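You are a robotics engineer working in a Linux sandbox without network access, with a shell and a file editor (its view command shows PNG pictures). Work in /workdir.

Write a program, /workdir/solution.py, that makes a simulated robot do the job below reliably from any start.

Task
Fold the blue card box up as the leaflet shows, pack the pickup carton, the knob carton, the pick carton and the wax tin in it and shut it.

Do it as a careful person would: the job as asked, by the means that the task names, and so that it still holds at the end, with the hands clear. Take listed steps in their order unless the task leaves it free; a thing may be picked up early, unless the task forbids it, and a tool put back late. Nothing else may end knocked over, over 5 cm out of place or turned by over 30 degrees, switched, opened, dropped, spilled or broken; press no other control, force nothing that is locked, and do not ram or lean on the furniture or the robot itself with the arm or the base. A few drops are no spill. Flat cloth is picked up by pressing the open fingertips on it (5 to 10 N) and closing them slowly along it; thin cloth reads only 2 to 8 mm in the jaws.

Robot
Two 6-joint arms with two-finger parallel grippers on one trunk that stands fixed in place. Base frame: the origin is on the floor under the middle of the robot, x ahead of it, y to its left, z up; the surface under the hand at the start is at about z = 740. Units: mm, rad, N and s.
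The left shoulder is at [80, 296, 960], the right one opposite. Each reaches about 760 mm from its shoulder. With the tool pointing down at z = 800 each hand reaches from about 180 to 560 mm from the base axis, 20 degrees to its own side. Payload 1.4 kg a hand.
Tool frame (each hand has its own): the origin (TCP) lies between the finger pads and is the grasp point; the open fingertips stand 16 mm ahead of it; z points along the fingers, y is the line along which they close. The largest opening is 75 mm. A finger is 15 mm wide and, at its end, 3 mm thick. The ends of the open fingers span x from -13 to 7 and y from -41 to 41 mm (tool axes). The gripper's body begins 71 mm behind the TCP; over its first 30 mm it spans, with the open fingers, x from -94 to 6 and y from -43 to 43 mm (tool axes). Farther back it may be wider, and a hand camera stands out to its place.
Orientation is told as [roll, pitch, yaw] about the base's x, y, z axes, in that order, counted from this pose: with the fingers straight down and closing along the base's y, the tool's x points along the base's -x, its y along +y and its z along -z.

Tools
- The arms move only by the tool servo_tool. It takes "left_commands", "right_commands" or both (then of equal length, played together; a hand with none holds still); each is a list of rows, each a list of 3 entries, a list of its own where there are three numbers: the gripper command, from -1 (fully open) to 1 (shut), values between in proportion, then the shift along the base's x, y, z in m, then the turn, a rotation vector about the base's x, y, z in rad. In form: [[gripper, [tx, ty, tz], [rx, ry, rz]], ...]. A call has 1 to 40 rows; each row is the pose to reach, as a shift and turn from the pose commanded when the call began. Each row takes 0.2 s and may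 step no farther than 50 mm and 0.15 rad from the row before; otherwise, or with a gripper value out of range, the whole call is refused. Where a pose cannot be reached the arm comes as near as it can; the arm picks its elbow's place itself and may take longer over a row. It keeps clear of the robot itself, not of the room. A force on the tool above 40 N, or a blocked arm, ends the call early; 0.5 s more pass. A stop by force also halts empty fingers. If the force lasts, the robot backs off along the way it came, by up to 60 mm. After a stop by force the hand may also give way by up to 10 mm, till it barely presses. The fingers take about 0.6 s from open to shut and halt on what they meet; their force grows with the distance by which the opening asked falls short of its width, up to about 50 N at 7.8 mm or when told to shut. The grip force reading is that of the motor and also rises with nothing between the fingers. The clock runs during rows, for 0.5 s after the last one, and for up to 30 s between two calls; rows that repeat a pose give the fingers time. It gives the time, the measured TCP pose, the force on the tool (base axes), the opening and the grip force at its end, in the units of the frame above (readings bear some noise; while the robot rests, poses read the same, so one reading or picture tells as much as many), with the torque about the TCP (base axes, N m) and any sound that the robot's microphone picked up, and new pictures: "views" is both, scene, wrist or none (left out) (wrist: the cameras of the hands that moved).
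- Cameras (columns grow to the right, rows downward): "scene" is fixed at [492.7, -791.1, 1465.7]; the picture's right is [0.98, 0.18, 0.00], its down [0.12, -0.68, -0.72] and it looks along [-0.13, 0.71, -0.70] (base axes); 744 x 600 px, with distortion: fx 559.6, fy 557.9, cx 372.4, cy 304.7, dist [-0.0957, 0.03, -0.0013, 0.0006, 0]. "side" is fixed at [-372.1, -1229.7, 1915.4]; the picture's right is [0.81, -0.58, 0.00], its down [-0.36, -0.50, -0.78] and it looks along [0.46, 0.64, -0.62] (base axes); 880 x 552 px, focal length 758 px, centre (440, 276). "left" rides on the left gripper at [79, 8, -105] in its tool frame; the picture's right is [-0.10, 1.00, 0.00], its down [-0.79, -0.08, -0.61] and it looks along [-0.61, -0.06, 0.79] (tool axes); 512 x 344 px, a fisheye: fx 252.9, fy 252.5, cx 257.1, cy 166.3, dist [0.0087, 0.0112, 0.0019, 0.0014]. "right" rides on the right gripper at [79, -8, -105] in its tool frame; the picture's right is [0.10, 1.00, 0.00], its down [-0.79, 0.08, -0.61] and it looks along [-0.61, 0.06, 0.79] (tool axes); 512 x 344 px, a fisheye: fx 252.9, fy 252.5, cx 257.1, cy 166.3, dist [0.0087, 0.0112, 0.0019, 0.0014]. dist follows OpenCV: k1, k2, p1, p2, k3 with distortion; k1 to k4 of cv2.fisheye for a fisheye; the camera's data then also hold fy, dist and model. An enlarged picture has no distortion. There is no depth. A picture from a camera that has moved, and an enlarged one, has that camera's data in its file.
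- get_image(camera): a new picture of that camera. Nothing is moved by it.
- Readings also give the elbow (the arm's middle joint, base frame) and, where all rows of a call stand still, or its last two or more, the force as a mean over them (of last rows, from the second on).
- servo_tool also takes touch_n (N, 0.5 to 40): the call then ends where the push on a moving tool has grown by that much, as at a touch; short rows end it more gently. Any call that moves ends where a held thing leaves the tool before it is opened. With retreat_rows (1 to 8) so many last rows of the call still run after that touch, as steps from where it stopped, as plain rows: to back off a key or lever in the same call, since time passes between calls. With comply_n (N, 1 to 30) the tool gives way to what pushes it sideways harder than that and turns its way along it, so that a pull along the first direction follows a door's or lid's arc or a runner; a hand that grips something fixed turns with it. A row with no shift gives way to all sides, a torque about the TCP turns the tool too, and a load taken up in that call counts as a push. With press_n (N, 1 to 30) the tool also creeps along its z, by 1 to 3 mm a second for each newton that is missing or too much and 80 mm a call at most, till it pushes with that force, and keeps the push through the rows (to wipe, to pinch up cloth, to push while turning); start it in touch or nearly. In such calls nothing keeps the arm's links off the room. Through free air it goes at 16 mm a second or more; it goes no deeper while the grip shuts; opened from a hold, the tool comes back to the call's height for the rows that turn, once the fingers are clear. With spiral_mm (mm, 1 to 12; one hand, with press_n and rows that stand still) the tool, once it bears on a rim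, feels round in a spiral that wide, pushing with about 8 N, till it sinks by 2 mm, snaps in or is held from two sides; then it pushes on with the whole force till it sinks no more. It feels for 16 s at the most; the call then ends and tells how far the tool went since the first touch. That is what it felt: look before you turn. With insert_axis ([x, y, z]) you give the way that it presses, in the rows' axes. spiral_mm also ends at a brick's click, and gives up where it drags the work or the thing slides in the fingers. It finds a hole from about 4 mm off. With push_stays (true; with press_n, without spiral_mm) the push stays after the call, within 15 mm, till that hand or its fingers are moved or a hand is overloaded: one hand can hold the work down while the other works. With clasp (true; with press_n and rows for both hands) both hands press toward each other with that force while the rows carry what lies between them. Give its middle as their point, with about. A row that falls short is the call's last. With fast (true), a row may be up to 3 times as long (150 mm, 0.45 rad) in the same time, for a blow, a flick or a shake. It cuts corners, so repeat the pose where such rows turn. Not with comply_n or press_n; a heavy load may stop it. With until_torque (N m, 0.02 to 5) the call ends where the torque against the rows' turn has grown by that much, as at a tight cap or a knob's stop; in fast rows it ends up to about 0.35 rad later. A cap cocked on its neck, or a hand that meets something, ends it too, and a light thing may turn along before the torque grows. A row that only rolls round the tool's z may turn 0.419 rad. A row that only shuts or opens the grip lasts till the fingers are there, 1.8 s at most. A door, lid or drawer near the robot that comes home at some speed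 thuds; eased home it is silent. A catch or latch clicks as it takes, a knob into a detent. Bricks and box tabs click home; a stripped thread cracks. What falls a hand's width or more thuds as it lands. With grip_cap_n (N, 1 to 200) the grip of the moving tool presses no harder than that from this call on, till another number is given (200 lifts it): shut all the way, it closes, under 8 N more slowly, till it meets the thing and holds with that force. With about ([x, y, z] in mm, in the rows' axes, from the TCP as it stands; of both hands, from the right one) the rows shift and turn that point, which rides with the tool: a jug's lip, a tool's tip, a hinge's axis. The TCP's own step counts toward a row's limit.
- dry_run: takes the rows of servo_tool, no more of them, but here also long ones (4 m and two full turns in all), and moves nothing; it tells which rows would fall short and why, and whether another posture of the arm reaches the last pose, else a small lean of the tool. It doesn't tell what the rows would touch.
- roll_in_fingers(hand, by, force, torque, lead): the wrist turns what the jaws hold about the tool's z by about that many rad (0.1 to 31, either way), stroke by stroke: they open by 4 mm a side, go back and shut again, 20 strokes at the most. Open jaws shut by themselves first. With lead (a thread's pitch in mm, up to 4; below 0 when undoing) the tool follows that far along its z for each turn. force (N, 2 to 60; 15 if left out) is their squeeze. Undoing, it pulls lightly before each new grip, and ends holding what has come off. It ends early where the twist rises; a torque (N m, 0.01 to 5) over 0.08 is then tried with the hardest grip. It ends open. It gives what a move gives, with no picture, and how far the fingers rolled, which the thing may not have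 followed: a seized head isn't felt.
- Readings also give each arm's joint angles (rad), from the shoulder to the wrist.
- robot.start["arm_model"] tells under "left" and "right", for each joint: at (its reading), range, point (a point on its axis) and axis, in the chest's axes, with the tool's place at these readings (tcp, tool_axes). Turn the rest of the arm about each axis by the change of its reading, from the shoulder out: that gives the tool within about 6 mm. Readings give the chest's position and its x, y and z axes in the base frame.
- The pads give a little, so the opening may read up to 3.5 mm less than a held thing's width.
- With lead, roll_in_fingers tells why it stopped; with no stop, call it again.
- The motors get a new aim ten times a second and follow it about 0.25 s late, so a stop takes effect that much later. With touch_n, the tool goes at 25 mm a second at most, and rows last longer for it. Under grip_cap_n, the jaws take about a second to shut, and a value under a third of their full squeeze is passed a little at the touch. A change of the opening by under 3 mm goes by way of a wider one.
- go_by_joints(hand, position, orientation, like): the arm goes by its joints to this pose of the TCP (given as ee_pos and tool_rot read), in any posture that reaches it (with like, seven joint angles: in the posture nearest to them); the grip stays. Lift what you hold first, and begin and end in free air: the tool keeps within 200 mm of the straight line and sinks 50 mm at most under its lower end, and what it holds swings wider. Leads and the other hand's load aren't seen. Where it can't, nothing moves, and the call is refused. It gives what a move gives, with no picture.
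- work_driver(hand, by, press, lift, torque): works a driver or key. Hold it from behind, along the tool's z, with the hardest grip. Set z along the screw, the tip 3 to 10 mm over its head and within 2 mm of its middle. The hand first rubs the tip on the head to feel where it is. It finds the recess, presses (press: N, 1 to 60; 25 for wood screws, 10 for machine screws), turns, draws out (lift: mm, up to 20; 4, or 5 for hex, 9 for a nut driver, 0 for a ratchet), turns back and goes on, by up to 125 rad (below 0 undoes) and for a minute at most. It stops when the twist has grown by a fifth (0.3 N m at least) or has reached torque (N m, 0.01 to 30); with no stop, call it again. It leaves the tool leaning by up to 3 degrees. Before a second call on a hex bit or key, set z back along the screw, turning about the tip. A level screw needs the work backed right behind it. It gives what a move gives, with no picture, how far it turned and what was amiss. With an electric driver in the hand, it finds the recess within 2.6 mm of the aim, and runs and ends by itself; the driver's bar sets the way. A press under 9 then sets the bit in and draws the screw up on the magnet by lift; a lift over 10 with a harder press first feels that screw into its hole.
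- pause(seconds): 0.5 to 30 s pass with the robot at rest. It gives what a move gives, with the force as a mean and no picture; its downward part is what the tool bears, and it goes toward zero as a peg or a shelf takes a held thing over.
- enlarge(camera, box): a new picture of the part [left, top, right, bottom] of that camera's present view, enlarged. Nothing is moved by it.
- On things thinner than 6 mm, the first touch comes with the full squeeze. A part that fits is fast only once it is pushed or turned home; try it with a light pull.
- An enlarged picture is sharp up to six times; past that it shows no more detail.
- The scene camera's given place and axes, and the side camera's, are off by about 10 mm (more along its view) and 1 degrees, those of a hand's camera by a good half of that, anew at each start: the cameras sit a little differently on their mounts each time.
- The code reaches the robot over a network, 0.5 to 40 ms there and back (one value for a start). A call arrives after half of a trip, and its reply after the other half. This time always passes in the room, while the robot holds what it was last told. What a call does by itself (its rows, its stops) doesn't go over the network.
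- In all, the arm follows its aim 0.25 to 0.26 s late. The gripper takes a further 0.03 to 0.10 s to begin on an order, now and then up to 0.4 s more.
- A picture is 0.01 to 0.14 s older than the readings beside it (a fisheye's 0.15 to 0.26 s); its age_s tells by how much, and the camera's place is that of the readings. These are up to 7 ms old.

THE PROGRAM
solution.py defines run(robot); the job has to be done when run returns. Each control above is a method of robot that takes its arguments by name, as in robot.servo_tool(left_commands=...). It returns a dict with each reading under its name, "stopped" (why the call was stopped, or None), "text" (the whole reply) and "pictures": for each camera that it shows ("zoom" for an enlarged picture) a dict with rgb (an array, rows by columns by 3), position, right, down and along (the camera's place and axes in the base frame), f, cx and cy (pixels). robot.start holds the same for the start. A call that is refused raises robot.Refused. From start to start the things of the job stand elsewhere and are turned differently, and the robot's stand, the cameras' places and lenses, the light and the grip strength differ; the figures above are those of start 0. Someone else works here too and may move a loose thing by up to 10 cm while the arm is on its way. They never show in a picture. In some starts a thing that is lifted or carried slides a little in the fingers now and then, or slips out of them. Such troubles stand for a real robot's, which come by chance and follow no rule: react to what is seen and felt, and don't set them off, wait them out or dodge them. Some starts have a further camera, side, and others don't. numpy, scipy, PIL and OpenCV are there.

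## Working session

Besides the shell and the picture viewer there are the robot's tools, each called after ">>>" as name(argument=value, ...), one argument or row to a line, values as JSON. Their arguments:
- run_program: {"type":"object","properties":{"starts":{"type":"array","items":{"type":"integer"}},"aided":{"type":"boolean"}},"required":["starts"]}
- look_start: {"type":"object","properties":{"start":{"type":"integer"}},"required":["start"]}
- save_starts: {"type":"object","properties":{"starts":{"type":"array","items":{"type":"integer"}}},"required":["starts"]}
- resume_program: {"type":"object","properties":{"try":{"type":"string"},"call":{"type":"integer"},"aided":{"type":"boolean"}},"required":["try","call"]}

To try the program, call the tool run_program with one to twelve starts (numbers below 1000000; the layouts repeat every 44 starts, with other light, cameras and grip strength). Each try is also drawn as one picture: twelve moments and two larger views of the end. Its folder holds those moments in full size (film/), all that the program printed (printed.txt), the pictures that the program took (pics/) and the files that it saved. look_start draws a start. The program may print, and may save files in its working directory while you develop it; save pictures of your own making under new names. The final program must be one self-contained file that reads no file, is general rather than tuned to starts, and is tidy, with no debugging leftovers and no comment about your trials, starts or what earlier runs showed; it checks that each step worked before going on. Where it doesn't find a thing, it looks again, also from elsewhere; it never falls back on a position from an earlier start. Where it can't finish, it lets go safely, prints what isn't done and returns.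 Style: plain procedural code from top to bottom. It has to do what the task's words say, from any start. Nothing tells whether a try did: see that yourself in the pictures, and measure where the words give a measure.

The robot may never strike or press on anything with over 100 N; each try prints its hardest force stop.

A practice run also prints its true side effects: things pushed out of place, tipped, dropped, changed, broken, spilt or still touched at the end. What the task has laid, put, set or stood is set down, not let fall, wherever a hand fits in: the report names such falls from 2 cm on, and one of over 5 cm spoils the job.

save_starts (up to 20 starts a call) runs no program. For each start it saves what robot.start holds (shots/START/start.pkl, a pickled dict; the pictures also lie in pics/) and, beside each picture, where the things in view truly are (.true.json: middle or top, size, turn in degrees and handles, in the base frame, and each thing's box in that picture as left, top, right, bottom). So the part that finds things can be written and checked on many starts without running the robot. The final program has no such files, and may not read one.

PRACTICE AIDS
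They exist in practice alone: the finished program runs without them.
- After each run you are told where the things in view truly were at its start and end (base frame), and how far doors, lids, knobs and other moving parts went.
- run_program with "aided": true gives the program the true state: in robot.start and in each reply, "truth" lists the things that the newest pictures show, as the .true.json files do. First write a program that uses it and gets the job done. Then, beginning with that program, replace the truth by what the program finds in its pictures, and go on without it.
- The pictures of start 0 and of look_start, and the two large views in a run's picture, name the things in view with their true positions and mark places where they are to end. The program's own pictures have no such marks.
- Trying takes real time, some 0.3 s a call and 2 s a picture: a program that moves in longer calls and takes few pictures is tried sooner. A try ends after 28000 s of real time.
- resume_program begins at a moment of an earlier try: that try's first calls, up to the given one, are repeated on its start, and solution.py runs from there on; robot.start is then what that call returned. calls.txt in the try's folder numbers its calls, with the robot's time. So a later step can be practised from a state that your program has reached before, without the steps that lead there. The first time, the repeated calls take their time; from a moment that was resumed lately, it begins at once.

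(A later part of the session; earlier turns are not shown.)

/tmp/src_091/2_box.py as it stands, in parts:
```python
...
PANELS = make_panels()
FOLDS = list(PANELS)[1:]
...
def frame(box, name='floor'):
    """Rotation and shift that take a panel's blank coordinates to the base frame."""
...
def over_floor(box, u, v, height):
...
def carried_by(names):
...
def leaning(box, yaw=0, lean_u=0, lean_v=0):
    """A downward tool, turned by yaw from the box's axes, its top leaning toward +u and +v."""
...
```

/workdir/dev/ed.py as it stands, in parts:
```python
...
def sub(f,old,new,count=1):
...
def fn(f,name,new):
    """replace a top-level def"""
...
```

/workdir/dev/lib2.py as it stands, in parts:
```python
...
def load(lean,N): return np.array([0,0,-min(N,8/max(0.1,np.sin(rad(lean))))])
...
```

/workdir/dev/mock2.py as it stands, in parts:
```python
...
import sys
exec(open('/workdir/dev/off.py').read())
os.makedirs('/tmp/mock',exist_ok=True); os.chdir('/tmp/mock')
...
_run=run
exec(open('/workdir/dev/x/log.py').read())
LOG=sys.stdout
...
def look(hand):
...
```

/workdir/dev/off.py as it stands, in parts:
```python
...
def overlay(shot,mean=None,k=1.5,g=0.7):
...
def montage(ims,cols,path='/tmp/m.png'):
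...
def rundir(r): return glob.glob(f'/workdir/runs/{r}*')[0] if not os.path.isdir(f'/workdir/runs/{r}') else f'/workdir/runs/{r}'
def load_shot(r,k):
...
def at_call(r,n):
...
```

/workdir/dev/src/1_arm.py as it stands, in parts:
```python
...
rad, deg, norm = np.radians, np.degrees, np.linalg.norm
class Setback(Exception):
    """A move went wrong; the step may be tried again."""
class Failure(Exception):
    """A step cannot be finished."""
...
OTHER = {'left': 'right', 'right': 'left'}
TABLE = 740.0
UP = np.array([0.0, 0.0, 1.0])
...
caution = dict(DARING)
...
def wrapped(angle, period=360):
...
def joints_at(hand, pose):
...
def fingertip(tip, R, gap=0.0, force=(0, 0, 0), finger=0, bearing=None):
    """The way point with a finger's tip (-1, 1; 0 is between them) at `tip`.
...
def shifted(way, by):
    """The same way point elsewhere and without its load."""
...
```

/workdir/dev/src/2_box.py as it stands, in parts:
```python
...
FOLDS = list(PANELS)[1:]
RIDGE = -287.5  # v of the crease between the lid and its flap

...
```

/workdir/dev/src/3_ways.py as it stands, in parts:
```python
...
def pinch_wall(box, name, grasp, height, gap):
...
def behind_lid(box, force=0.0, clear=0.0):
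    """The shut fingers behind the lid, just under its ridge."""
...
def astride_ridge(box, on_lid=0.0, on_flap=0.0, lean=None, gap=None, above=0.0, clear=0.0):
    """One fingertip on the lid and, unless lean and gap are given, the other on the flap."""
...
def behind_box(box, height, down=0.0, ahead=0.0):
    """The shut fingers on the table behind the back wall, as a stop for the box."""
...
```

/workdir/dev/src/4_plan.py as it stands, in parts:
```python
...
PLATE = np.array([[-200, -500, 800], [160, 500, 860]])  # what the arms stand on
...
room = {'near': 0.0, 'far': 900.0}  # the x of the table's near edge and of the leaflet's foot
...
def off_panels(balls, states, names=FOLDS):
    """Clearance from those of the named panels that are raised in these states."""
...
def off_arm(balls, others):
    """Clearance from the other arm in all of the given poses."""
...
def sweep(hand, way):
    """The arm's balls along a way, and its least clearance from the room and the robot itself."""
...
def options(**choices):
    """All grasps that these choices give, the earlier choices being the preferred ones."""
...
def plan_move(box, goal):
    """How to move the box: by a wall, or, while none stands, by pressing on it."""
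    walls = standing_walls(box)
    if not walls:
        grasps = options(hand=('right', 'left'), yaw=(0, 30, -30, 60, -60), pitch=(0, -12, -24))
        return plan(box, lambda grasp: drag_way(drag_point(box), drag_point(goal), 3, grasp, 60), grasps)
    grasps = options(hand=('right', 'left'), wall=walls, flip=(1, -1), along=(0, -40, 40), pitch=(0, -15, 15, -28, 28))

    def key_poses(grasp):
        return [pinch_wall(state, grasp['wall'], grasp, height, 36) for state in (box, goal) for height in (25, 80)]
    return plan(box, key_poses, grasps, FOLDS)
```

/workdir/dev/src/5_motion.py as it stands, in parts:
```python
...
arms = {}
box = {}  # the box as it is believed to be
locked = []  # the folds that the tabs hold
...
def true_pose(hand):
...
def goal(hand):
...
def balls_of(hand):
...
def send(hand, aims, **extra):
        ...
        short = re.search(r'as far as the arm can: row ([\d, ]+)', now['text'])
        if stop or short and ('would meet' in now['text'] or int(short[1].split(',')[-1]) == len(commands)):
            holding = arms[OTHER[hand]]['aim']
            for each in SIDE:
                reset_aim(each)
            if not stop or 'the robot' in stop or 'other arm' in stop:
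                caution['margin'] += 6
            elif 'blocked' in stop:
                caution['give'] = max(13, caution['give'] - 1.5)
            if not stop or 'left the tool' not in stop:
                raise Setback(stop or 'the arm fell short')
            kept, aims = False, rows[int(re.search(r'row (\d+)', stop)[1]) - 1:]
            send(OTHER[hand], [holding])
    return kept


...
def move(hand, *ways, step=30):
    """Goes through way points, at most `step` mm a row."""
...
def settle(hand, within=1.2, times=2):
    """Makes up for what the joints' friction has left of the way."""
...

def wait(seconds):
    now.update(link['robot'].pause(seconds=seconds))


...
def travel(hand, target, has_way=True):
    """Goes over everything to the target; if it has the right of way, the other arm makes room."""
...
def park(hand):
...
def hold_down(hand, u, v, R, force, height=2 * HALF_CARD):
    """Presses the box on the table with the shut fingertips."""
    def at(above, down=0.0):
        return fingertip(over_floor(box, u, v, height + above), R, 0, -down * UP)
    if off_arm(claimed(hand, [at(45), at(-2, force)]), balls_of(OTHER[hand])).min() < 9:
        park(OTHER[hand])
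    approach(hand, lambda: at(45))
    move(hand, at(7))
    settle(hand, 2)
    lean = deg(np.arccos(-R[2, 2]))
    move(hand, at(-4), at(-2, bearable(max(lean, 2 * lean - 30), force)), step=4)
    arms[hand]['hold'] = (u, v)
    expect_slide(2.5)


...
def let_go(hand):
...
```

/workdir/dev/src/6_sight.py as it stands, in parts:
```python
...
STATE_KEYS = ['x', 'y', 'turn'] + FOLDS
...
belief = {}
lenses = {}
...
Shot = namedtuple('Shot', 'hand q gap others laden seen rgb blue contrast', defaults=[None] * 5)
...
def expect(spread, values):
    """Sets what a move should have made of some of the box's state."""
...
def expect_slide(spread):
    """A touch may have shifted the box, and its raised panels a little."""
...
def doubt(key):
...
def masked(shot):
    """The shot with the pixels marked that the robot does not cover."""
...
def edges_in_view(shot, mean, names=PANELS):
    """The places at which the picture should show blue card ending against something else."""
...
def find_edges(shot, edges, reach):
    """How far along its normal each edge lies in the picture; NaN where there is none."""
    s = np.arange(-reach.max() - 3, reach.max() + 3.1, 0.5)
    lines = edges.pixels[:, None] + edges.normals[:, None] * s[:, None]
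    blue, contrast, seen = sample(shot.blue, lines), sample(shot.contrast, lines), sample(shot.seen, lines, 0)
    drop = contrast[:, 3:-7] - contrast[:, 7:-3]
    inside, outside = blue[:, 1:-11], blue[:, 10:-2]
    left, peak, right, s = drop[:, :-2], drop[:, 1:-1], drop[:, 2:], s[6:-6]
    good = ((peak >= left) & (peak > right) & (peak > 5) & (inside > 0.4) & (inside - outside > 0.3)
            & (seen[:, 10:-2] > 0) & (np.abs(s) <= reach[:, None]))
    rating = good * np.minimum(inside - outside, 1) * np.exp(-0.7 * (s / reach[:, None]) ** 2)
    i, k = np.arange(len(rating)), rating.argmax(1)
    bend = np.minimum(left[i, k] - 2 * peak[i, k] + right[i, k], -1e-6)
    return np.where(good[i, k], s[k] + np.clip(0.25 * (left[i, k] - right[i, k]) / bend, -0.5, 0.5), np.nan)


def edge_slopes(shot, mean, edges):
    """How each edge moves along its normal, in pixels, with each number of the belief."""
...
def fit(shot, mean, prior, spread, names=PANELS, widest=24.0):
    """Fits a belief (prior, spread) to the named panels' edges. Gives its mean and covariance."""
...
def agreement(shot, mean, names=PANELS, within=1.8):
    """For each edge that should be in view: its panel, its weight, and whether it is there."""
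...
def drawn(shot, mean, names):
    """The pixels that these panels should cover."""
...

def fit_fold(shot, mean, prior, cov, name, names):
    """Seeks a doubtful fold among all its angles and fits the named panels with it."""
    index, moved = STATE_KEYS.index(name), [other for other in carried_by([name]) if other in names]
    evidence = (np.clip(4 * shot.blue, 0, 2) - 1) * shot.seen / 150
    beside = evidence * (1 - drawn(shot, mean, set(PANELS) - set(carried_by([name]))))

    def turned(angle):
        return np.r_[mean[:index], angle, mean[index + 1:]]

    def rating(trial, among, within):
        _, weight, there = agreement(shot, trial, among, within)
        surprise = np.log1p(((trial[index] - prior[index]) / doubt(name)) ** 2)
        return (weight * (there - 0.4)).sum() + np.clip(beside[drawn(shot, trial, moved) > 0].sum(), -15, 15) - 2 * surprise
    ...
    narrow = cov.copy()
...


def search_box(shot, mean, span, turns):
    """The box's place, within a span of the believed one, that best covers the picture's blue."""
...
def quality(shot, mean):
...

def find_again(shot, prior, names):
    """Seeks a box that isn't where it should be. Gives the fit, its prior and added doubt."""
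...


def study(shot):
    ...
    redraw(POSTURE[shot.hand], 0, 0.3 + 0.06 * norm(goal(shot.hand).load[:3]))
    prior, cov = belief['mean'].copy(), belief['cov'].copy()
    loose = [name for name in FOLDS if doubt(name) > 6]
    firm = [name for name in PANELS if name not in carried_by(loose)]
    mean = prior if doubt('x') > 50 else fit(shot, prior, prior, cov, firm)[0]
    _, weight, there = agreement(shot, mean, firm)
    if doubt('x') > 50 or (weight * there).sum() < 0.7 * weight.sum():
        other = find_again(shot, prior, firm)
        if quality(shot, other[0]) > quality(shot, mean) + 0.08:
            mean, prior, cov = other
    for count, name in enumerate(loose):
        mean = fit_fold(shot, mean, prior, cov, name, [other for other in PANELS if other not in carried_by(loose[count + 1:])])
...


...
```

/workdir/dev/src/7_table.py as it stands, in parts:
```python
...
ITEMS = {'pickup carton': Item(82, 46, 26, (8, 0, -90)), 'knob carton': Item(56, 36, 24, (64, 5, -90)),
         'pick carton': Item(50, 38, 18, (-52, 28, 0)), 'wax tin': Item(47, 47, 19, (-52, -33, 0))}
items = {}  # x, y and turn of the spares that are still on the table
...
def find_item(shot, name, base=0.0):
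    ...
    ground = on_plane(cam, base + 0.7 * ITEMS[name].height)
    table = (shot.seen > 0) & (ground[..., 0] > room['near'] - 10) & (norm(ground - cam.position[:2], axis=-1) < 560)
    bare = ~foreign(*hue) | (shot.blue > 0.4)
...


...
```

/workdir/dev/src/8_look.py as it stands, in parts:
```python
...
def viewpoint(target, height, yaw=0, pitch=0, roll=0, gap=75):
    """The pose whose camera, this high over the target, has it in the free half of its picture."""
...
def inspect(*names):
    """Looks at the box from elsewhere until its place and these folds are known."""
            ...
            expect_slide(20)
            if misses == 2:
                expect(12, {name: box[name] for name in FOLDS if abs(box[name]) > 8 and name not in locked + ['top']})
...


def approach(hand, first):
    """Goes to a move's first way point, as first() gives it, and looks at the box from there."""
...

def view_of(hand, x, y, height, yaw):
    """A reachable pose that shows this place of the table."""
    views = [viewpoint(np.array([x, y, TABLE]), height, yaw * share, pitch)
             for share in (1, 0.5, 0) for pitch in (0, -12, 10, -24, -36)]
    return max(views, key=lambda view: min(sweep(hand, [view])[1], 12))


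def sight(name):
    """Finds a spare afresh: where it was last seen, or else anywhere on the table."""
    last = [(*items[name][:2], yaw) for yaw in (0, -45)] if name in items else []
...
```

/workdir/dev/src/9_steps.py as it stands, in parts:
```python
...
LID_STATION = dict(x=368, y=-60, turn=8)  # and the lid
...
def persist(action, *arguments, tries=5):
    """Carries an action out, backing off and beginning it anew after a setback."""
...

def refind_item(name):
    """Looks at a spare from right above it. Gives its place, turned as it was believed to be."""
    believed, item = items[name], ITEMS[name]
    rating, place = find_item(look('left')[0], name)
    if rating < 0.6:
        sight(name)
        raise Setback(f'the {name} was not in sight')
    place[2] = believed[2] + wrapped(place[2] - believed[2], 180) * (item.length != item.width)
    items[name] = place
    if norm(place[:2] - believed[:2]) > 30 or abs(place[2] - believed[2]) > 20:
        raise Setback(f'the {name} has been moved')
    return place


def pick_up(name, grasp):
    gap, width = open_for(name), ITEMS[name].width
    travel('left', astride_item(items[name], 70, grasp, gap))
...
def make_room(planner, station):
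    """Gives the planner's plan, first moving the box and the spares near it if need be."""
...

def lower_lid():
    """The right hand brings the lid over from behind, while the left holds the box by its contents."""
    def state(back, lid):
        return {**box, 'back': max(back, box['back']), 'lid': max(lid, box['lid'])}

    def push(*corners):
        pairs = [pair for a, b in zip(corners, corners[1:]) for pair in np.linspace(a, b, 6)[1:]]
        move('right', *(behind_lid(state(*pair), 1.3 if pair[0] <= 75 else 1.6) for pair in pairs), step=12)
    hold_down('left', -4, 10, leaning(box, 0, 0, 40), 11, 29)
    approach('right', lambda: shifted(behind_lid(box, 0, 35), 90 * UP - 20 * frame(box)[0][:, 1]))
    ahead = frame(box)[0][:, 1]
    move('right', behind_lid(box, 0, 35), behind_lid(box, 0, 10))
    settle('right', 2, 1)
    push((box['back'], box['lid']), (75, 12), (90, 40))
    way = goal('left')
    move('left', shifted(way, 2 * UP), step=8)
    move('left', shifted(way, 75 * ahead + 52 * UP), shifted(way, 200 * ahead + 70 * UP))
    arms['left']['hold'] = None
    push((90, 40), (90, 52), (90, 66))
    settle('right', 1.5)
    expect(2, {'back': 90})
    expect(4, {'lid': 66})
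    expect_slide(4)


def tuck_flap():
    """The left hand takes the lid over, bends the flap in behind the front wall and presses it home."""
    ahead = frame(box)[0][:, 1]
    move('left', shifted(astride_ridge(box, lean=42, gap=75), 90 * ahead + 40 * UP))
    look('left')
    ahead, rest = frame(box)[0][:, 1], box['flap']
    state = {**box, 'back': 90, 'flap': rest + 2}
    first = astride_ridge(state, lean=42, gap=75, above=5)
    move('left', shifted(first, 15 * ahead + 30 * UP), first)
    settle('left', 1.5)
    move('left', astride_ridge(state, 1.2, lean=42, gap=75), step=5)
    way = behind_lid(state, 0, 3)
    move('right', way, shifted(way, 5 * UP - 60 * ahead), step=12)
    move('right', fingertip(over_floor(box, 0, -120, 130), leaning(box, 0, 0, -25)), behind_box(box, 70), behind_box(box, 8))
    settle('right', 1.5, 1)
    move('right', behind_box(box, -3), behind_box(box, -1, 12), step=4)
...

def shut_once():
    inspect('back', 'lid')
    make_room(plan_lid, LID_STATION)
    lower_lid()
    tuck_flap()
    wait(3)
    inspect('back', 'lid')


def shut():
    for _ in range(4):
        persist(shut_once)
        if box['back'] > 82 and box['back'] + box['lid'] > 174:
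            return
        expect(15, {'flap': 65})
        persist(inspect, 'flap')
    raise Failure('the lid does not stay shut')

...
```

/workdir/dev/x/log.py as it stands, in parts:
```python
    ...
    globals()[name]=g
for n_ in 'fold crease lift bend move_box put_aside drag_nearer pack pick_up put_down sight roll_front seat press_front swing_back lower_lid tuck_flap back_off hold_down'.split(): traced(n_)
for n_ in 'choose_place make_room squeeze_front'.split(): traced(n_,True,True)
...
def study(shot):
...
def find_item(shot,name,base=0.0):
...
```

View /tmp/m.png

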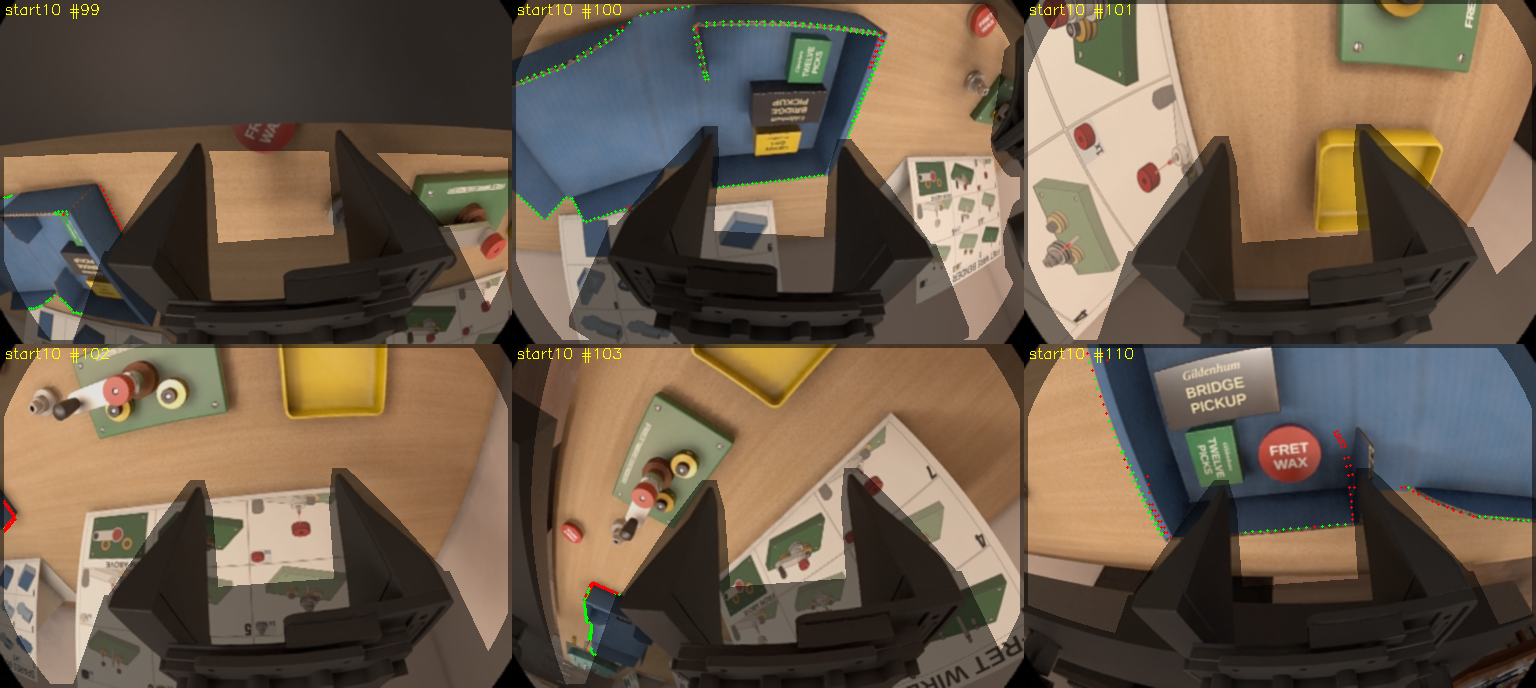

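```bash
cd /workdir/dev; sed -i '/matplotlib/d; /plt\./d; /^ax\[/d' /tmp/t2.py; cat >> /tmp/t2.py <<'EOF'
pts=np.array(pts)
for lo in range(50,140,10):
    p=pts[(pts[:,0]>=lo)&(pts[:,0]<lo+10)]
    if len(p): print(lo,len(p),'min|F|',np.sort(p[:,2])[:5],'along',np.sort(p[:,3])[:5],'load',np.sort(p[:,4])[:3])
for lo in range(10,22,2):
    p=pts[(pts[:,1]>=lo)&(pts[:,1]<lo+2)]
    if len(p): print('rot',lo,len(p),'min|F|',np.sort(p[:,2])[:5],'along',np.sort(p[:,3])[:5])
EOF
python3 /tmp/t2.py | sed -n '/FF/,$p'
```

```text
FF
50 301 min|F| [3.2 4.3 4.3 5.8 6.7] along [2.4 2.4 2.9 4.1 4.1] load [4.6 4.7 5. ]
60 89 min|F| [6.4 7.1 7.3 9.7 9.7] along [5.  5.1 5.3 6.1 6.8] load [ 5.7  9.  10.4]
70 73 min|F| [ 8.1 10.3 10.4 10.7 10.7] along [5.5 5.5 6.2 6.6 6.6] load [10.4 10.8 12.5]
80 31 min|F| [12.5 13.3 13.4 14.2 14.6] along [ 6.9  8.4  9.1  9.2 10.4] load [12.5 12.7 14.4]
90 32 min|F| [ 8.7 11.  11.1 11.2 11.4] along [6.3 7.3 7.5 7.7 7.7] load [13.5 13.5 13.5]
100 17 min|F| [10.3 11.4 12.  12.6 13. ] along [6.7 7.  8.4 8.9 9. ] load [10.4 10.7 13.5]
110 32 min|F| [ 6.5  8.5 10.2 14.  14.7] along [5.5 5.6 8.3 8.9 9.8] load [13.5 17.  17. ]
120 25 min|F| [6.4 6.9 7.6 7.8 9. ] along [5.9 6.1 7.5 7.5 8.8] load [17. 17. 17.]
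130 5 min|F| [ 8.5 19.  19.7 20.4 21.1] along [ 8.  11.1 11.9 12.2 13.1] load [17.  17.  17.2]
rot 10 76 min|F| [4.3 4.3 5.8 6.7 6.9] along [2.4 4.1 4.1 4.4 5.2]
rot 12 46 min|F| [3.2 6.4 7.3 8.8 9.7] along [2.9 5.1 5.3 7.  7. ]
rot 14 42 min|F| [ 7.1  8.1 10.3 10.7 10.8] along [5.  5.5 5.5 6.2 6.6]
rot 16 54 min|F| [ 6.4  6.5  8.7 11.  11.1] along [2.4 5.5 6.1 6.3 6.9]
rot 18 28 min|F| [ 6.9  7.6  7.8  9.  11.4] along [5.9 7.5 7.5 8.8 8.9]
rot 20 8 min|F| [17.6 17.8 18.4 19.  19. ] along [11.1 11.2 11.4 11.7 12.3]
```

```bash
cd /workdir/dev; cat > /tmp/t3.py <<'EOF'
exec(open('/workdir/dev/off.py').read())
shot,S=load_shot('094_start10',113); t=at_call('094_start10',690)
R=frame(box)[0]
base=astride_ridge(box,lean=42,gap=75)
def rel_doubt(view):
    hand='left'
    q = joints_at(hand, view) - arms[hand]['offset']
    sh = masked(Shot(hand, q, view.gap, balls_of(OTHER[hand])))
    e = edges_in_view(sh, belief['mean'])
    if len(e.points)<5: return 0,None
    sl=edge_slopes(sh,belief['mean'],e); cov=belief['cov']
    after=np.linalg.inv(np.linalg.inv(cov)+sl.T*e.weight@sl/9)
    return e.weight.sum(),np.sqrt(after.diagonal()[[0,1,2,STATE_KEYS.index('lid'),STATE_KEYS.index('flap')]])
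for du,dv,dz in product((0,-50,-100,40),(60,110),(40,90,140)):
    v=shifted(base,R@[du,dv,dz]); balls,least=sweep('left',[v])
    print(du,dv,dz,rel_doubt(v),f'{least:.0f} {off_arm(balls,balls_of("right"))[0]:.0f} {off_panels(balls,[box])[0]:.0f}')
# why did 113 fail
prior=belief['mean'].copy(); m,c=fit(shot,prior,prior,belief['cov']); print(m[:3]-prior[:3],m[3:17]-prior[3:17],quality(shot,m))
montage([overlay(shot,prior),overlay(shot,m)],2)
# clearance of the holding hand along the lid's path
t=at_call('094_start10',682)
for fl in (53,63):
  print([(b,l,round(off_panels(balls_of('left')[None],[{**box,'back':b,'lid':l,'flap':fl}],carried_by(['back']))[0])) for b,l in ((50,50),(60,50),(70,50),(75,50),(80,50),(90,50),(75,12),(84,29),(87,34),(90,40),(90,46))])
EOF
python3 /tmp/t3.py
```

```text
0 60 40 (np.float64(38.8), array([2. , 1.7, 0.9, 1.8, 1.8])) 51 74 53
0 60 90 (np.float64(24.0), array([2.7, 2.1, 1.3, 3. , 1.9])) 50 68 71
0 60 140 (np.float64(17.0), array([2.7, 2.2, 1.3, 2.4, 1.9])) 48 82 99
0 110 40 (np.float64(34.199999999999996), array([2.1, 1.8, 1.1, 1.9, 1.8])) 50 122 79
0 110 90 (np.float64(25.4), array([2.2, 2. , 1.2, 2.3, 1.9])) 49 118 99
0 110 140 (np.float64(16.4), array([2.9, 3.1, 1.4, 2.7, 1.9])) 47 127 99
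-50 60 40 (np.float64(44.2), array([2.2, 1.5, 0.6, 1.8, 1.8])) 48 66 53
-50 60 90 (np.float64(29.0), array([2.5, 1.7, 0.8, 2.1, 1.9])) 46 68 83
-50 60 140 (np.float64(12.4), array([2.6, 2.2, 1.5, 2.5, 1.9])) 45 82 99
-50 110 40 (np.float64(38.0), array([2.3, 1.8, 0.9, 1.8, 1.8])) 47 112 79
-50 110 90 (np.float64(29.4), array([2.4, 1.9, 1.1, 2. , 1.9])) 45 118 99
-50 110 140 (np.float64(11.0), array([3.4, 3.2, 1.5, 3.2, 1.9])) 43 127 99
-100 60 40 (np.float64(97.60000000000001), array([1.5, 1.7, 0.5, 1.6, 1.8])) 45 66 53
-100 60 90 (np.float64(85.4), array([1.5, 1.8, 0.6, 1.7, 1.8])) 42 68 71
-100 60 140 (np.float64(72.8), array([1.6, 2. , 0.7, 1.8, 1.9])) 41 82 99
-100 110 40 (np.float64(96.0), array([1.6, 1.7, 0.6, 1.7, 1.8])) 43 112 79
-100 110 90 (np.float64(72.4), array([1.6, 2. , 0.7, 1.8, 1.9])) 41 118 99
-100 110 140 (np.float64(48.0), array([1.9, 2.7, 1. , 1.9, 1.9])) 39 127 99
40 60 40 (np.float64(34.599999999999994), array([2. , 1.9, 1.1, 2.8, 1.9])) 54 84 47
40 60 90 (np.float64(31.0), array([2.3, 2. , 1.2, 3.5, 1.9])) 53 73 63
40 60 140 (np.float64(24.0), array([2.3, 2.1, 1.2, 2.4, 1.9])) 52 87 99
40 110 40 (np.float64(32.4), array([2.1, 2.1, 1.2, 1.9, 1.9])) 53 130 79
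40 110 90 (np.float64(22.599999999999998), array([2.3, 2.2, 1.3, 2.4, 1.9])) 52 121 99
40 110 140 (np.float64(15.4), array([2.6, 3.4, 1.5, 2.8, 1.9])) 51 131 99
[-2.2 -3.8 -0.1] [-0.   0.  -0.   0.   2.9  0.2 -0.   0.1  0.   0.1  0.  -0.   0.   0.1] 0.3263157894736842
[(50, 50, 89), (60, 50, 62), (70, 50, 28), (75, 50, 15), (80, 50, 7), (90, 50, -7), (75, 12, 90), (84, 29, 33), (87, 34, 10), (90, 40, 0), (90, 46, 6)]
[(50, 50, 89), (60, 50, 60), (70, 50, 29), (75, 50, 18), (80, 50, 13), (90, 50, -10), (75, 12, 90), (84, 29, 32), (87, 34, 12), (90, 40, 6), (90, 46, 1)]
```

View /tmp/m.png

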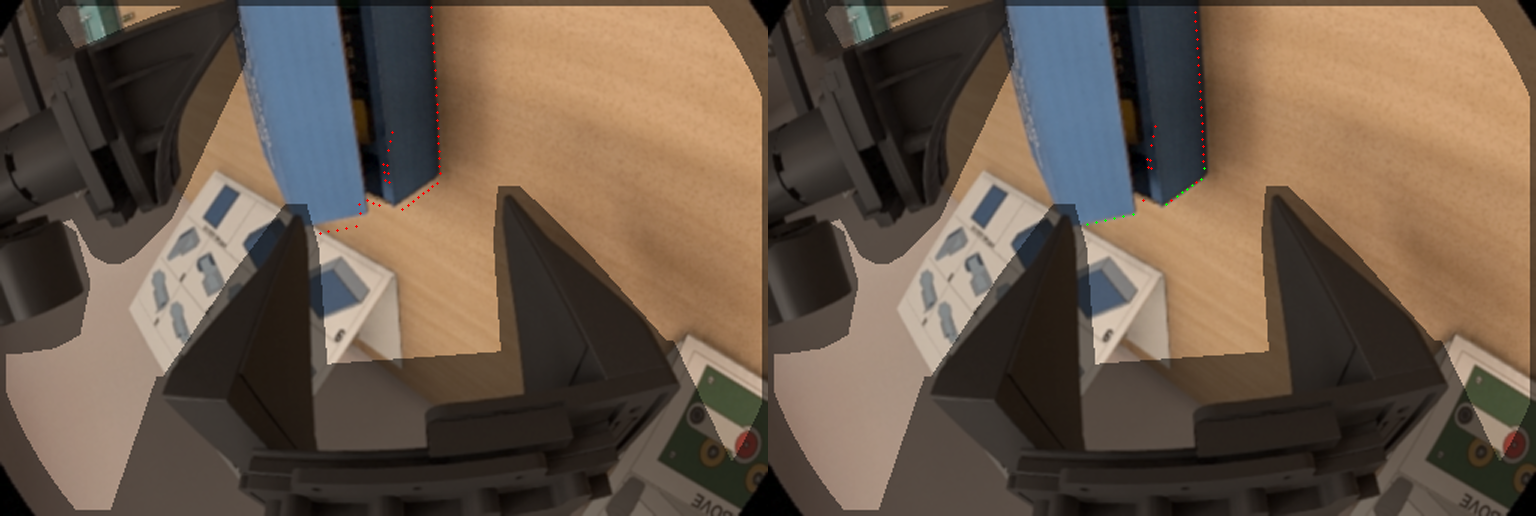

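```bash
cd /workdir/dev; python3 -c "
exec(open('off.py').read())
shot,S=load_shot('094_start10',113)
for r in (30,70):
    print(shot.rgb[r,276:300].astype(int).T); print((shot.blue[r,276:300]*10).round().astype(int)); print(shot.contrast[r,276:300].round().astype(int))
"
```

```text
[[21 21 21 19 19 18 17 16 15 14 13 14 20 37 53 62 65 67 70 75 80 86 89 90]
 [25 25 25 24 23 22 21 20 18 17 15 14 16 26 36 41 43 44 46 50 53 57 59 59]
 [31 31 31 29 28 27 26 24 23 21 19 16 14 18 24 25 26 26 27 29 32 35 37 36]]
[  5   5   5   5   4   4   5   4   4   4   4   1  -4  -8 -10 -12 -12 -12 -12 -13 -12 -12 -12 -13]
[ 14  14  14  14  13  13  12  11  11  10   9   5  -2 -12 -18 -25 -26 -28 -29 -31 -32 -34 -34 -36]
[[19 18 18 18 18 17 16 16 16 16 14 13 13 12 14 26 44 51 54 56 59 63 66 68]
 [24 23 22 22 22 21 20 19 19 18 17 15 14 12 11 18 31 34 35 36 38 40 43 45]
 [28 28 27 26 26 25 24 24 23 23 21 19 17 14 11 13 21 21 20 21 22 23 26 27]]
[  4   5   4   4   4   4   4   4   4   4   4   4   3   1  -2  -7  -9 -11 -12 -12 -12 -13 -12 -12]
[ 13  14  13  12  12  11  11  11  10  10  10   9   7   4   0  -8 -14 -20 -23 -24 -25 -27 -27 -27]
```

```bash
cd /workdir/dev; cat > evstudy.py <<'EOF'
exec(open('/workdir/dev/off.py').read())
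out={}
for r in sys.argv[2:]:
    for f in sorted(glob.glob(rundir(r)+'/shot*.pkl')):
        n=int(f[-7:-4])
        if n<13 or (r.startswith('094') and n>113): continue
        shot,S=load_shot(r,n); T=S['T']; locked[:]=['front','top','inner','front ear+','front ear-','side+','side-'] if box['inner']>80 and doubt('inner')<2 else []
        ok=study(shot); _,w,th=agreement(shot,belief['mean'])
        err=[abs(box[k]-T[k]) for k in FOLDS if k in T and doubt(k)<3.5 and k not in locked]
        out[r,n]=(ok,(w*th).sum(),w.sum(),max(err,default=0),box['x']-T.get('x',np.nan),box['y']-T.get('y',np.nan))
pickle.dump(out,open(sys.argv[1],'wb'))
a=np.array(list(out.values()),float); print(len(a),'BAD',(a[:,0]==0).sum(),'found',a[:,1].sum().round(),'/',a[:,2].sum().round(),'err>6',(a[:,3]>6).sum(),'mean',a[:,3].mean().round(2))
EOF
R="092_start0 092_start3 092_start7 092_start10 094_start10"
python3 evstudy.py /tmp/ev_a.pkl $R & 
sleep 3; python3 - <<'EOF'
exec(open('/workdir/dev/ed.py').read())
sub('6_sight',"""    good = ((peak >= left) & (peak > right) & (peak > 5) & (inside > 0.4) & (inside - outside > 0.3)
            & (seen[:, 10:-2] > 0) & (np.abs(s) <= reach[:, None]))""","""    card = (inside > 0.4) & (inside - outside > 0.3) | (inside > 0.2) & (inside - outside > 0.8)  # lit or in deep shade
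    good = (peak >= left) & (peak > right) & (peak > 5) & card & (seen[:, 10:-2] > 0) & (np.abs(s) <= reach[:, None])""")
EOF
python3 evstudy.py /tmp/ev_b.pkl $R; wait; python3 -c "
import pickle,numpy as np
a,b=(pickle.load(open(f'/tmp/ev_{x}.pkl','rb')) for x in 'ab')
for k in a:
    if a[k][0]!=b[k][0] or abs(a[k][3]-b[k][3])>2 or abs(a[k][4]-b[k][4])>2 or abs(a[k][5]-b[k][5])>2: print(k,np.round(a[k],0),np.round(b[k],0))
"
```

```text
214 BAD 3 found 15584.0 / 17299.0 err>6 13 mean 2.06
214 BAD 7 found 15200.0 / 17234.0 err>6 13 mean 2.06
('094_start10', 90) [ 0.  2. 29.  3.  7.  5.] [ 1. 23. 34.  3.  7.  8.]
('094_start10', 96) [ 0.  2. 17.  2.  4. 10.] [ 1. 17. 19.  2.  4. 10.]
('094_start10', 103) [ 1. 63. 89.  1. -2. 30.] [ 1. 76. 90.  1.  3. 12.]
('094_start10', 109) [ 0. 33. 64.  2.  4. 10.] [ 1. 40. 64.  2.  4.  9.]
('094_start10', 113) [ 0.  6. 34.  8.  6.  8.] [ 1. 22. 36.  8.  5.  8.]
```

```bash
cd /workdir/dev; python3 - <<'EOF'
exec(open('/workdir/dev/ed.py').read())
sub('5_motion',"max(13, caution['give'] - 1.5)","max(13, caution['give'] - 3)")
sub('5_motion',"max(lean, 2 * lean - 30)","max(lean, 2.5 * lean - 42)")
sub('5_motion','''def wait(seconds):''','''def steer(hand, ways, bias):
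    """Goes through way points shifted by a bias. Gives the bias that would have led to the last one."""
    move(hand, *(way._replace(p=way.p + bias) for way in ways), step=6)
    return bias + ways[-1].p - true_pose(hand).p


def wait(seconds):''')
sub('2_box',"RIDGE = -287.5","LID_FOLDS = ['back', 'lid', 'flap']\nRIDGE = -287.5")
sub('7_table',"""    table = (shot.seen > 0) & (ground[..., 0] > room['near'] - 10) & (norm(ground - cam.position[:2], axis=-1) < 560)""",
"""    steep = norm(ground - cam.position[:2], axis=-1) < 1.7 * (cam.position[2] - TABLE)
    table = (shot.seen > 0) & (ground[..., 0] > room['near'] - 10) & steep""")
fn('8_look','view_of','''
def view_of(hand, x, y, height, yaw):
    """A reachable pose that shows this place of the table past the robot's stand."""
    def rating(view):
        passing = x + ((view.p + view.R @ lenses[hand]['at'])[0] - x) * (PLATE[1, 2] - TABLE) / height
        return min(sweep(hand, [view])[1], 12, passing - PLATE[1, 0] - 20)
    return max((viewpoint(np.array([x, y, TABLE]), height, yaw * share, pitch)
                for share in (1, 0.5, 0) for pitch in (0, -12, 10, 22, -24, -36)), key=rating)
''')
sub('8_look',"            if misses == 2:","            if misses % 2 == 0:")
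fn('9_steps','refind_item','''
def refind_item(name):
    """Looks at a spare from right above it, or else from elsewhere. Gives its place, turned as it was believed to be."""
    believed, item, above = items[name], ITEMS[name], goal('left')
    rating, place = find_item(look('left')[0], name)
    if rating < 0.6:
        sight(name)
        place = items[name]
    place[2] = believed[2] + wrapped(place[2] - believed[2], 180) * (item.length != item.width)
    items[name] = place
    if norm(place[:2] - believed[:2]) > 30 or abs(place[2] - believed[2]) > 20:
        raise Setback(f'the {name} has been moved')
    if rating < 0.6:
        travel('left', above)
    return place
''')
# vision
fn('6_sight','find_again','''
def widened(cov):
    """The doubt about a box that someone has moved."""
    return cov + np.diag(np.r_[30, 30, 10, np.zeros(len(cov) - 3)] ** 2)


def find_box(shot, names):
    """Fits the named panels, seeking the box if it isn't where it should be. Gives the fit, its prior and its doubt."""
    prior, cov, lost = belief['mean'].copy(), belief['cov'].copy(), doubt('x') > 50
    mean = prior if lost else fit(shot, prior, prior, cov, names)[0]
    _, weight, there = agreement(shot, mean, names)
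    if not lost and (weight * there).sum() >= 0.7 * weight.sum():
        return mean, prior, cov
    start = np.r_[search_box(shot, prior, *((220, 60) if lost else (120, 35))), prior[3:]]
    other = fit(shot, start, prior, cov, names)[0], prior, cov  # it may be the arm that is off
    if lost or quality(shot, other[0]) <= 0.7 or (other[0] - prior) @ np.linalg.solve(cov, other[0] - prior) >= 40:
        other = fit(shot, start, start, widened(cov), names)[0], start, widened(cov)
    return other if quality(shot, other[0]) > quality(shot, mean) + 0.08 else (mean, prior, cov)


def find_lid(shot):
    """Seeks the back wall, the lid and the flap together. Gives the fit, its prior and its doubt."""
    index, moved = [STATE_KEYS.index(name) for name in LID_FOLDS], carried_by(['back'])
    start, cov, found = belief['mean'].copy(), belief['cov'].copy(), []
    cov[index, index] = 5.5 ** 2

    def posed(angles):
        trial = start.copy()
        trial[index] = angles
        return trial
    for moves in range(3):
        beside = blue_beside(shot, start, moved)
        ranked = sorted(product(range(10, 91, 8), range(0, 92, 7), (45, 68, 90)),
                        key=lambda angles: -beside[drawn(shot, posed(angles), moved) > 0].sum())
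        for trial in map(posed, [start[index], *ranked[:5]]):
            spread = widened(cov) if moves else cov
            mean = fit(shot, trial, trial, spread)[0]
            found.append((quality(shot, mean) - 0.1 * (moves > 0), mean, trial, spread))
        best = max(found, key=lambda option: option[0])
        if best[0] > 0.7:
            break
        start[index] = ranked[0]
        start[:3] = search_box(shot, start, 110, 30)
    return best[1:]
''')
sub('6_sight','''def fit_fold(shot''','''def blue_beside(shot, mean, names):
    """For each pixel that no other panels than these cover: 1 where it is blue, -1 where it is not."""
    return (np.clip(4 * shot.blue, 0, 2) - 1) * shot.seen * (1 - drawn(shot, mean, set(PANELS) - set(names)))


def fit_fold(shot''')
sub('6_sight','''    evidence = (np.clip(4 * shot.blue, 0, 2) - 1) * shot.seen / 150
    beside = evidence * (1 - drawn(shot, mean, set(PANELS) - set(carried_by([name]))))
''','''    beside = blue_beside(shot, mean, carried_by([name])) / 150
''')
sub('6_sight','''    prior, cov = belief['mean'].copy(), belief['cov'].copy()
    loose = [name for name in FOLDS if doubt(name) > 6]
    firm = [name for name in PANELS if name not in carried_by(loose)]
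    mean = prior if doubt('x') > 50 else fit(shot, prior, prior, cov, firm)[0]
    _, weight, there = agreement(shot, mean, firm)
    if doubt('x') > 50 or (weight * there).sum() < 0.7 * weight.sum():
        other = find_again(shot, prior, firm)
        if quality(shot, other[0]) > quality(shot, mean) + 0.08:
            mean, prior, cov = other
''','''    loose = [name for name in FOLDS if doubt(name) > 6]
    if 'lid' in loose:
        loose = [name for name in loose if name not in LID_FOLDS]
        mean, prior, cov = find_lid(shot)
        if quality(shot, mean) < 0.6:
            return False
    else:
        mean, prior, cov = find_box(shot, [name for name in PANELS if name not in carried_by(loose)])
''')
sub('4_plan','''    grasps = options(hand=('right', 'left'), wall=walls, flip=(1, -1), along=(0, -40, 40), pitch=(0, -15, 15, -28, 28))

    def key_poses(grasp):
        return [pinch_wall(state, grasp['wall'], grasp, height, 36) for state in (box, goal) for height in (25, 80)]
''','''    grasps = options(hand=('right', 'left'), wall=walls, flip=(1, -1), along=(0, -40, 40), pitch=(0, -15, 15, -28, 28))

    def key_poses(grasp):
        return [pinch_wall(state, grasp['wall'], grasp, height, 36) for state in (box, goal) for height in (25, 80)]
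    if box['back'] > 25:
        grasps = sorted(grasps, key=lambda option: -min(12, off_panels(
            sweep(option[1]['hand'], key_poses(option[1])[:2])[0], [box], carried_by(['back'])).min()))[:60]
''')
fn('9_steps','lower_lid','''
def lower_lid():
    """The right hand brings the lid over from behind, while the left holds the box by its contents."""
    def push(states):
        move('right', *(behind_lid(state, 1.3 if state['back'] <= 75 else 1.6) for state in states), step=12)
    holding = box['back'] + box['lid'] < 112
    if holding:
        make_room(plan_lid, LID_STATION)
        hold_down('left', -4, 10, leaning(box, 0, 0, 40), 11, 29)
    else:
        park('left')
    approach('right', lambda: shifted(behind_lid(box, 0, 35), 90 * UP - 20 * frame(box)[0][:, 1]))
    ahead = frame(box)[0][:, 1]
    move('right', behind_lid(box, 0, 35), behind_lid(box, 0, 10))
    settle('right', 2, 1)
    corners = np.maximum([(0, 0), (75, 12), (90, 40), (90, 63)], (box['back'], box['lid']))
    states = [{**box, 'back': back, 'lid': lid}
              for a, b in zip(corners, corners[1:]) for back, lid in np.linspace(a, b, 10)[1:]]
    expect(15, {'back': 50, 'lid': 45})
    if holding:
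        free = np.argmin([off_panels(balls_of('left'), [state], LID_FOLDS) > 2 for state in states[1:]] + [False])
        push(states[:free + 1])
        states, way = states[free:], goal('left')
        move('left', shifted(way, 2 * UP), step=8)
        move('left', shifted(way, 75 * ahead + 52 * UP), shifted(way, 200 * ahead + 70 * UP))
        arms['left']['hold'] = None
    push(states)
    settle('right', 1.5)
    expect(4, {'back': 89, 'lid': states[-1]['lid']})
    expect_slide(4)


def facing_box():
    """A pose of the left hand that shows the box's front and is clear of the lid wherever it swings."""
    return fingertip(over_floor(box, -55, 170, 125), leaning(box, 0, 0, 42), 75)


def take_lid_over():
    """The left hand goes astride the lid's ridge, and the right one behind the box as a stop."""
    travel('left', facing_box(), False)
    look('left')
    ahead, state = frame(box)[0][:, 1], {**box, 'flap': box['flap'] + 2}
    expect(15, {'back': 60, 'lid': 55})
    first = astride_ridge(state, lean=42, gap=75, above=5)
    move('left', shifted(first, 60 * ahead + 35 * UP), shifted(first, 15 * ahead + 30 * UP), first)
    settle('left', 1.5)
    move('left', astride_ridge(state, 1.2, lean=42, gap=75), step=5)
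    way = behind_lid(state, 0, 3)
    move('right', way, shifted(way, 5 * UP - 60 * ahead), step=12)
    move('right', fingertip(over_floor(box, 0, -120, 130), leaning(box, 0, 0, -25)), behind_box(box, 70), behind_box(box, 8))
    settle('right', 1.5, 1)
    move('right', behind_box(box, -3), behind_box(box, -1, 12), step=4)
    move('right', behind_box(box, -1, 12, 2))
    arms['right']['hold'] = (10, -88)
    astride = astride_ridge(state, 1.2, clear=7)
    leans = np.linspace(42, deg(np.arcsin(-astride.R[:, 2] @ ahead)), 6)[1:]
    move('left', *(astride_ridge(state, 1.2, lean=lean, gap=75) for lean in leans), astride, step=12)
    return {**state, 'back': 90}
''')
fn('9_steps','tuck_flap','''
def tuck_flap(state):
    """The left hand bends the flap between its fingers, lowers it behind the front wall and presses the lid home."""
    def squeezing(flap, lid):
        return astride_ridge({**state, 'flap': flap, 'lid': lid}, 1.2, 0.07 * (flap - state['flap']))

    def pressing(lid, force, lean=8, gap=58, above=0):
        return astride_ridge({**state, 'lid': lid}, force, lean=lean, gap=gap, above=above)
    bias = steer('left', [squeezing(flap, 62) for flap in np.linspace(state['flap'], 85, 4)[1:]], np.zeros(3))
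    for flap in (110, 116, 121):
        for lid in (62, 62, 68):
            bias = steer('left', [squeezing(flap, lid)], bias)
        if steer('left', [squeezing(flap, 73), squeezing(flap - 4, 77.5)], bias)[2] > bias[2] - 5:
            break
    else:
        raise Setback('the flap lands on the front wall')
    gap = goal('left').gap
    steer('left', [pressing(78, 2, 35, gap), pressing(80, 2, 20, gap + 4), pressing(82, 2)], bias / 2)
    move('left', pressing(86, 3), pressing(90, 4), pressing(91, 8), step=5)
    wait(3)
    move('left', pressing(90, 0), pressing(90, 0, above=12), step=4)
    move('left', pressing(90, 0, above=70))
    let_go('right')
    move('right', shifted(goal('right'), 70 * UP - 90 * frame(box)[0][:, 1]))
    expect(2, {'flap': 88})


def press_lid():
    """Presses a lid home whose flap is in."""
    hold_down('left', 0, 55, leaning(box, 0, 0, 10), 10, 56)
    wait(5)
    let_go('left')
    move('left', shifted(goal('left'), 50 * UP))


def is_shut():
    return box['back'] > 82 and box['back'] + box['lid'] > 174
''')
fn('9_steps','shut_once','''
def shut_once():
    inspect('back', 'lid')
    if is_shut():
        return
    if box['back'] + box['lid'] > 164 and box['flap'] > 76:
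        press_lid()
    else:
        inspect('flap')
        lower_lid()
        tuck_flap(take_lid_over())
    expect(15, {'back': 90, 'lid': 90})
    move('left', facing_box())
    park('right')
    look('left')
    inspect('back', 'lid')
''')
fn('9_steps','shut','''
def shut():
    for _ in range(5):
        persist(shut_once)
        if is_shut():
            return
    raise Failure('the lid does not stay shut')
''')
sub('/workdir/dev/x/log.py','lower_lid tuck_flap','lower_lid take_lid_over tuck_flap press_lid')
EOF
python3 build.py log; python3 chk.py; cat mock2.py | head -150
```

```text
unused: ['run'] lines 2481
"""kinematic mock: python3 mock2.py RUN K  -> runs the steps from snapshot K with perfect arms and no vision"""
import sys
exec(open('/workdir/dev/off.py').read())
os.makedirs('/tmp/mock',exist_ok=True); os.chdir('/tmp/mock')
run_,K=sys.argv[1],int(sys.argv[2])
S=pickle.load(open(rundir('091_start0' if run_.isdigit() else run_)+f'/state{K}.pkl','rb'))
_run=run
exec(open('/workdir/dev/x/log.py').read())
LOG=sys.stdout
class Refused(Exception): pass
class Mock:
    Refused=Refused
    def __init__(s):
        s.start=pickle.load(open('/workdir/shots/0/start.pkl','rb')); s.r=dict(s.start); s.r['stopped']=None; s.cpu=time.process_time(); s.held=None
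    def put(s,h):
        g=goal(h); p,R=forward(h,joints_at(h,g)-arms[h]['offset'])
        s.r[h+'_ee_pos']=p.tolist(); s.r[h+'_tool_rot']=Rotation.from_matrix(R@DOWNWARD).as_euler('xyz').tolist()
        gap=g.gap
        if h=='left' and gap==0 and s.held: gap=s.held
        s.r[h+'_finger_gap']=gap; s.r[h+'_finger_force']=7 if gap>30 else 0
    def tick(s,dt):
        c=time.process_time(); s.r['time']+=dt+(c-s.cpu); s.r=dict(s.r,text='click, click' if CTX[-1:]==['press_front'] and not link['clicks'] else ''); s.cpu=time.process_time()
    def servo_tool(s,**k):
        for h in SIDE:
            if h+'_commands' in k:
                rows=k[h+'_commands']; s.tick(0.2*len(rows)+0.5); a=arms[h]['aim']; o=OTHER[h]
                P=np.array([a.p+1000*np.array(r[1]) for r in rows]); R=np.array([from_rotvec(r[2])@a.R for r in rows])
                q,slack=inverse(h,P,R); gaps=np.array([(1-r[0])*37.5 for r in rows]); B=balls_at(h,q,gaps)
                m=caution['margin']; caution['margin']=0
                c=(off_arm(B,balls_at(o,joints_at(o,arms[o]['aim']),arms[o]['aim'].gap)).min(),off_stand(h,q).min(),deg(slack.min()))
                caution['margin']=m
                if c[0]<2 or c[1]<2 or c[2]<0.2: say('TIGHT',h,CTX[-2:],'arm %.0f stand %.0f joint %.1f'%c)
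                s.put(h); s.cpu=time.process_time()
        return s.r
    def pause(s,seconds): s.tick(seconds); return s.r
    def go_by_joints(s,**k): s.tick(0.5); return s.r
CTX=[]
def ctx(name):
    f=globals()[name]
    def g(*a,**k):
        CTX.append(name)
        try: return f(*a,**k)
        finally: CTX.pop()
    g.__name__=name; globals()[name]=g
for n_ in 'lift bend move_box pick_up put_down roll_front seat squeeze_front swing_back lower_lid tuck_flap hold_down travel drag overbend'.split(): ctx(n_)
_pf=press_front
def press_front(*a):
    CTX.append('press_front'); _pf(*a); CTX.pop()
M=Mock()
_pick,_put=pick_up,put_down
def pick_up(name,grasp): M.held=ITEMS[name].width; _pick(name,grasp)
def put_down(*a):
    r=_put(*a); M.held=None; return r
def look(hand):
    send(hand,[arms[hand]['aim']]); M.r['time']+=1
    for i,k in enumerate(STATE_KEYS): redraw(i,box[k],min(doubt(k),1))
    return None,True
def find_item(shot,name,base=0): return 0.9,items[name].copy()
def find_items(*a): return
begin(Spy(M)); link['lots']=S['lots']
for a,b in ((belief,'belief'),(box,'box'),(items,'items'),(room,'room')): a.update(S[b])
locked.extend(S.get('locked',[]))
for h in SIDE:
    arms[h]={a:Way(*b) if a in('goal','aim') else b for a,b in S['arms'][h].items()}; M.put(h)
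if run_.isdigit(): exec(open('/workdir/dev/synth.py').read()); synth(int(run_))
now.update(M.r); say('near',room['near'],'far',room['far'],fmt(box),*[fmt(p) for p in items.values()])
try:
    for k,(name,step) in enumerate(STEPS):
        if k<K: continue
        say('==',k,name,f'cpu {time.process_time():.0f}'); caution['margin']=0.; step()
    persist(withdraw); say('DONE',f'cpu {time.process_time():.0f}')
except Failure as e: say('FAILED',e)
```

```bash
cd /workdir/dev; sed -i 's/lower_lid tuck_flap hold_down/lower_lid take_lid_over tuck_flap hold_down/' mock2.py; python3 mock2.py 094_start10 8; python3 evstudy.py /tmp/ev_c.pkl 092_start0 092_start3 092_start7 092_start10 094_start10
```

```text
   0     0 near 156.0 far 616.0 (371 -64 8)
   0     0 == 8 shutting cpu 1
   0     0 lower_lid
   0     0    choose_place -> 0 (371 -64 8) 0s
   0     0   make_room -> P(13 None None) 0s
   0     0  hold_down left -4 10 . 11 29
  13    37 take_lid_over
  21    49  TIGHT left ['take_lid_over'] arm 54 stand 55 joint -1.9
  22    52 tuck_flap (371 -64 8)
  38    79 DONE cpu 1
214 BAD 3 found 15584.0 / 17299.0 err>6 13 mean 2.06
```

```bash
cd /workdir/dev; cat mockall.sh; ./mockall.sh 2 4 8 11 2>&1 | tail -30
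```

```text
#!/bin/bash
export OMP_NUM_THREADS=1 OPENBLAS_NUM_THREADS=1
echo "$@" | tr ' ' '\n' | xargs -P2 -I{} sh -c 'python3 /workdir/dev/mock2.py {} 1 > /tmp/mock{}.txt 2>&1'
for s in "$@"; do f=/tmp/mock$s.txt; echo "$s: moves $(grep -c move_box $f) aside $(grep -c put_aside $f) drag $(grep -c drag_nearer $f) tight $(grep -c TIGHT $f) setb $(grep -c '!! Set' $f) | $(tail -1 $f | sed -E 's/ +/ /g' | cut -c1-110)"; done
2: moves 4 aside 3 drag 1 tight 4 setb 0 |  500 955 DONE cpu 35
4: moves 4 aside 3 drag 1 tight 1 setb 0 |  499 976 DONE cpu 44
8: moves 5 aside 2 drag 1 tight 1 setb 0 |  491 934 DONE cpu 33
11: moves 4 aside 2 drag 0 tight 1 setb 0 |  490 938 DONE cpu 32
```

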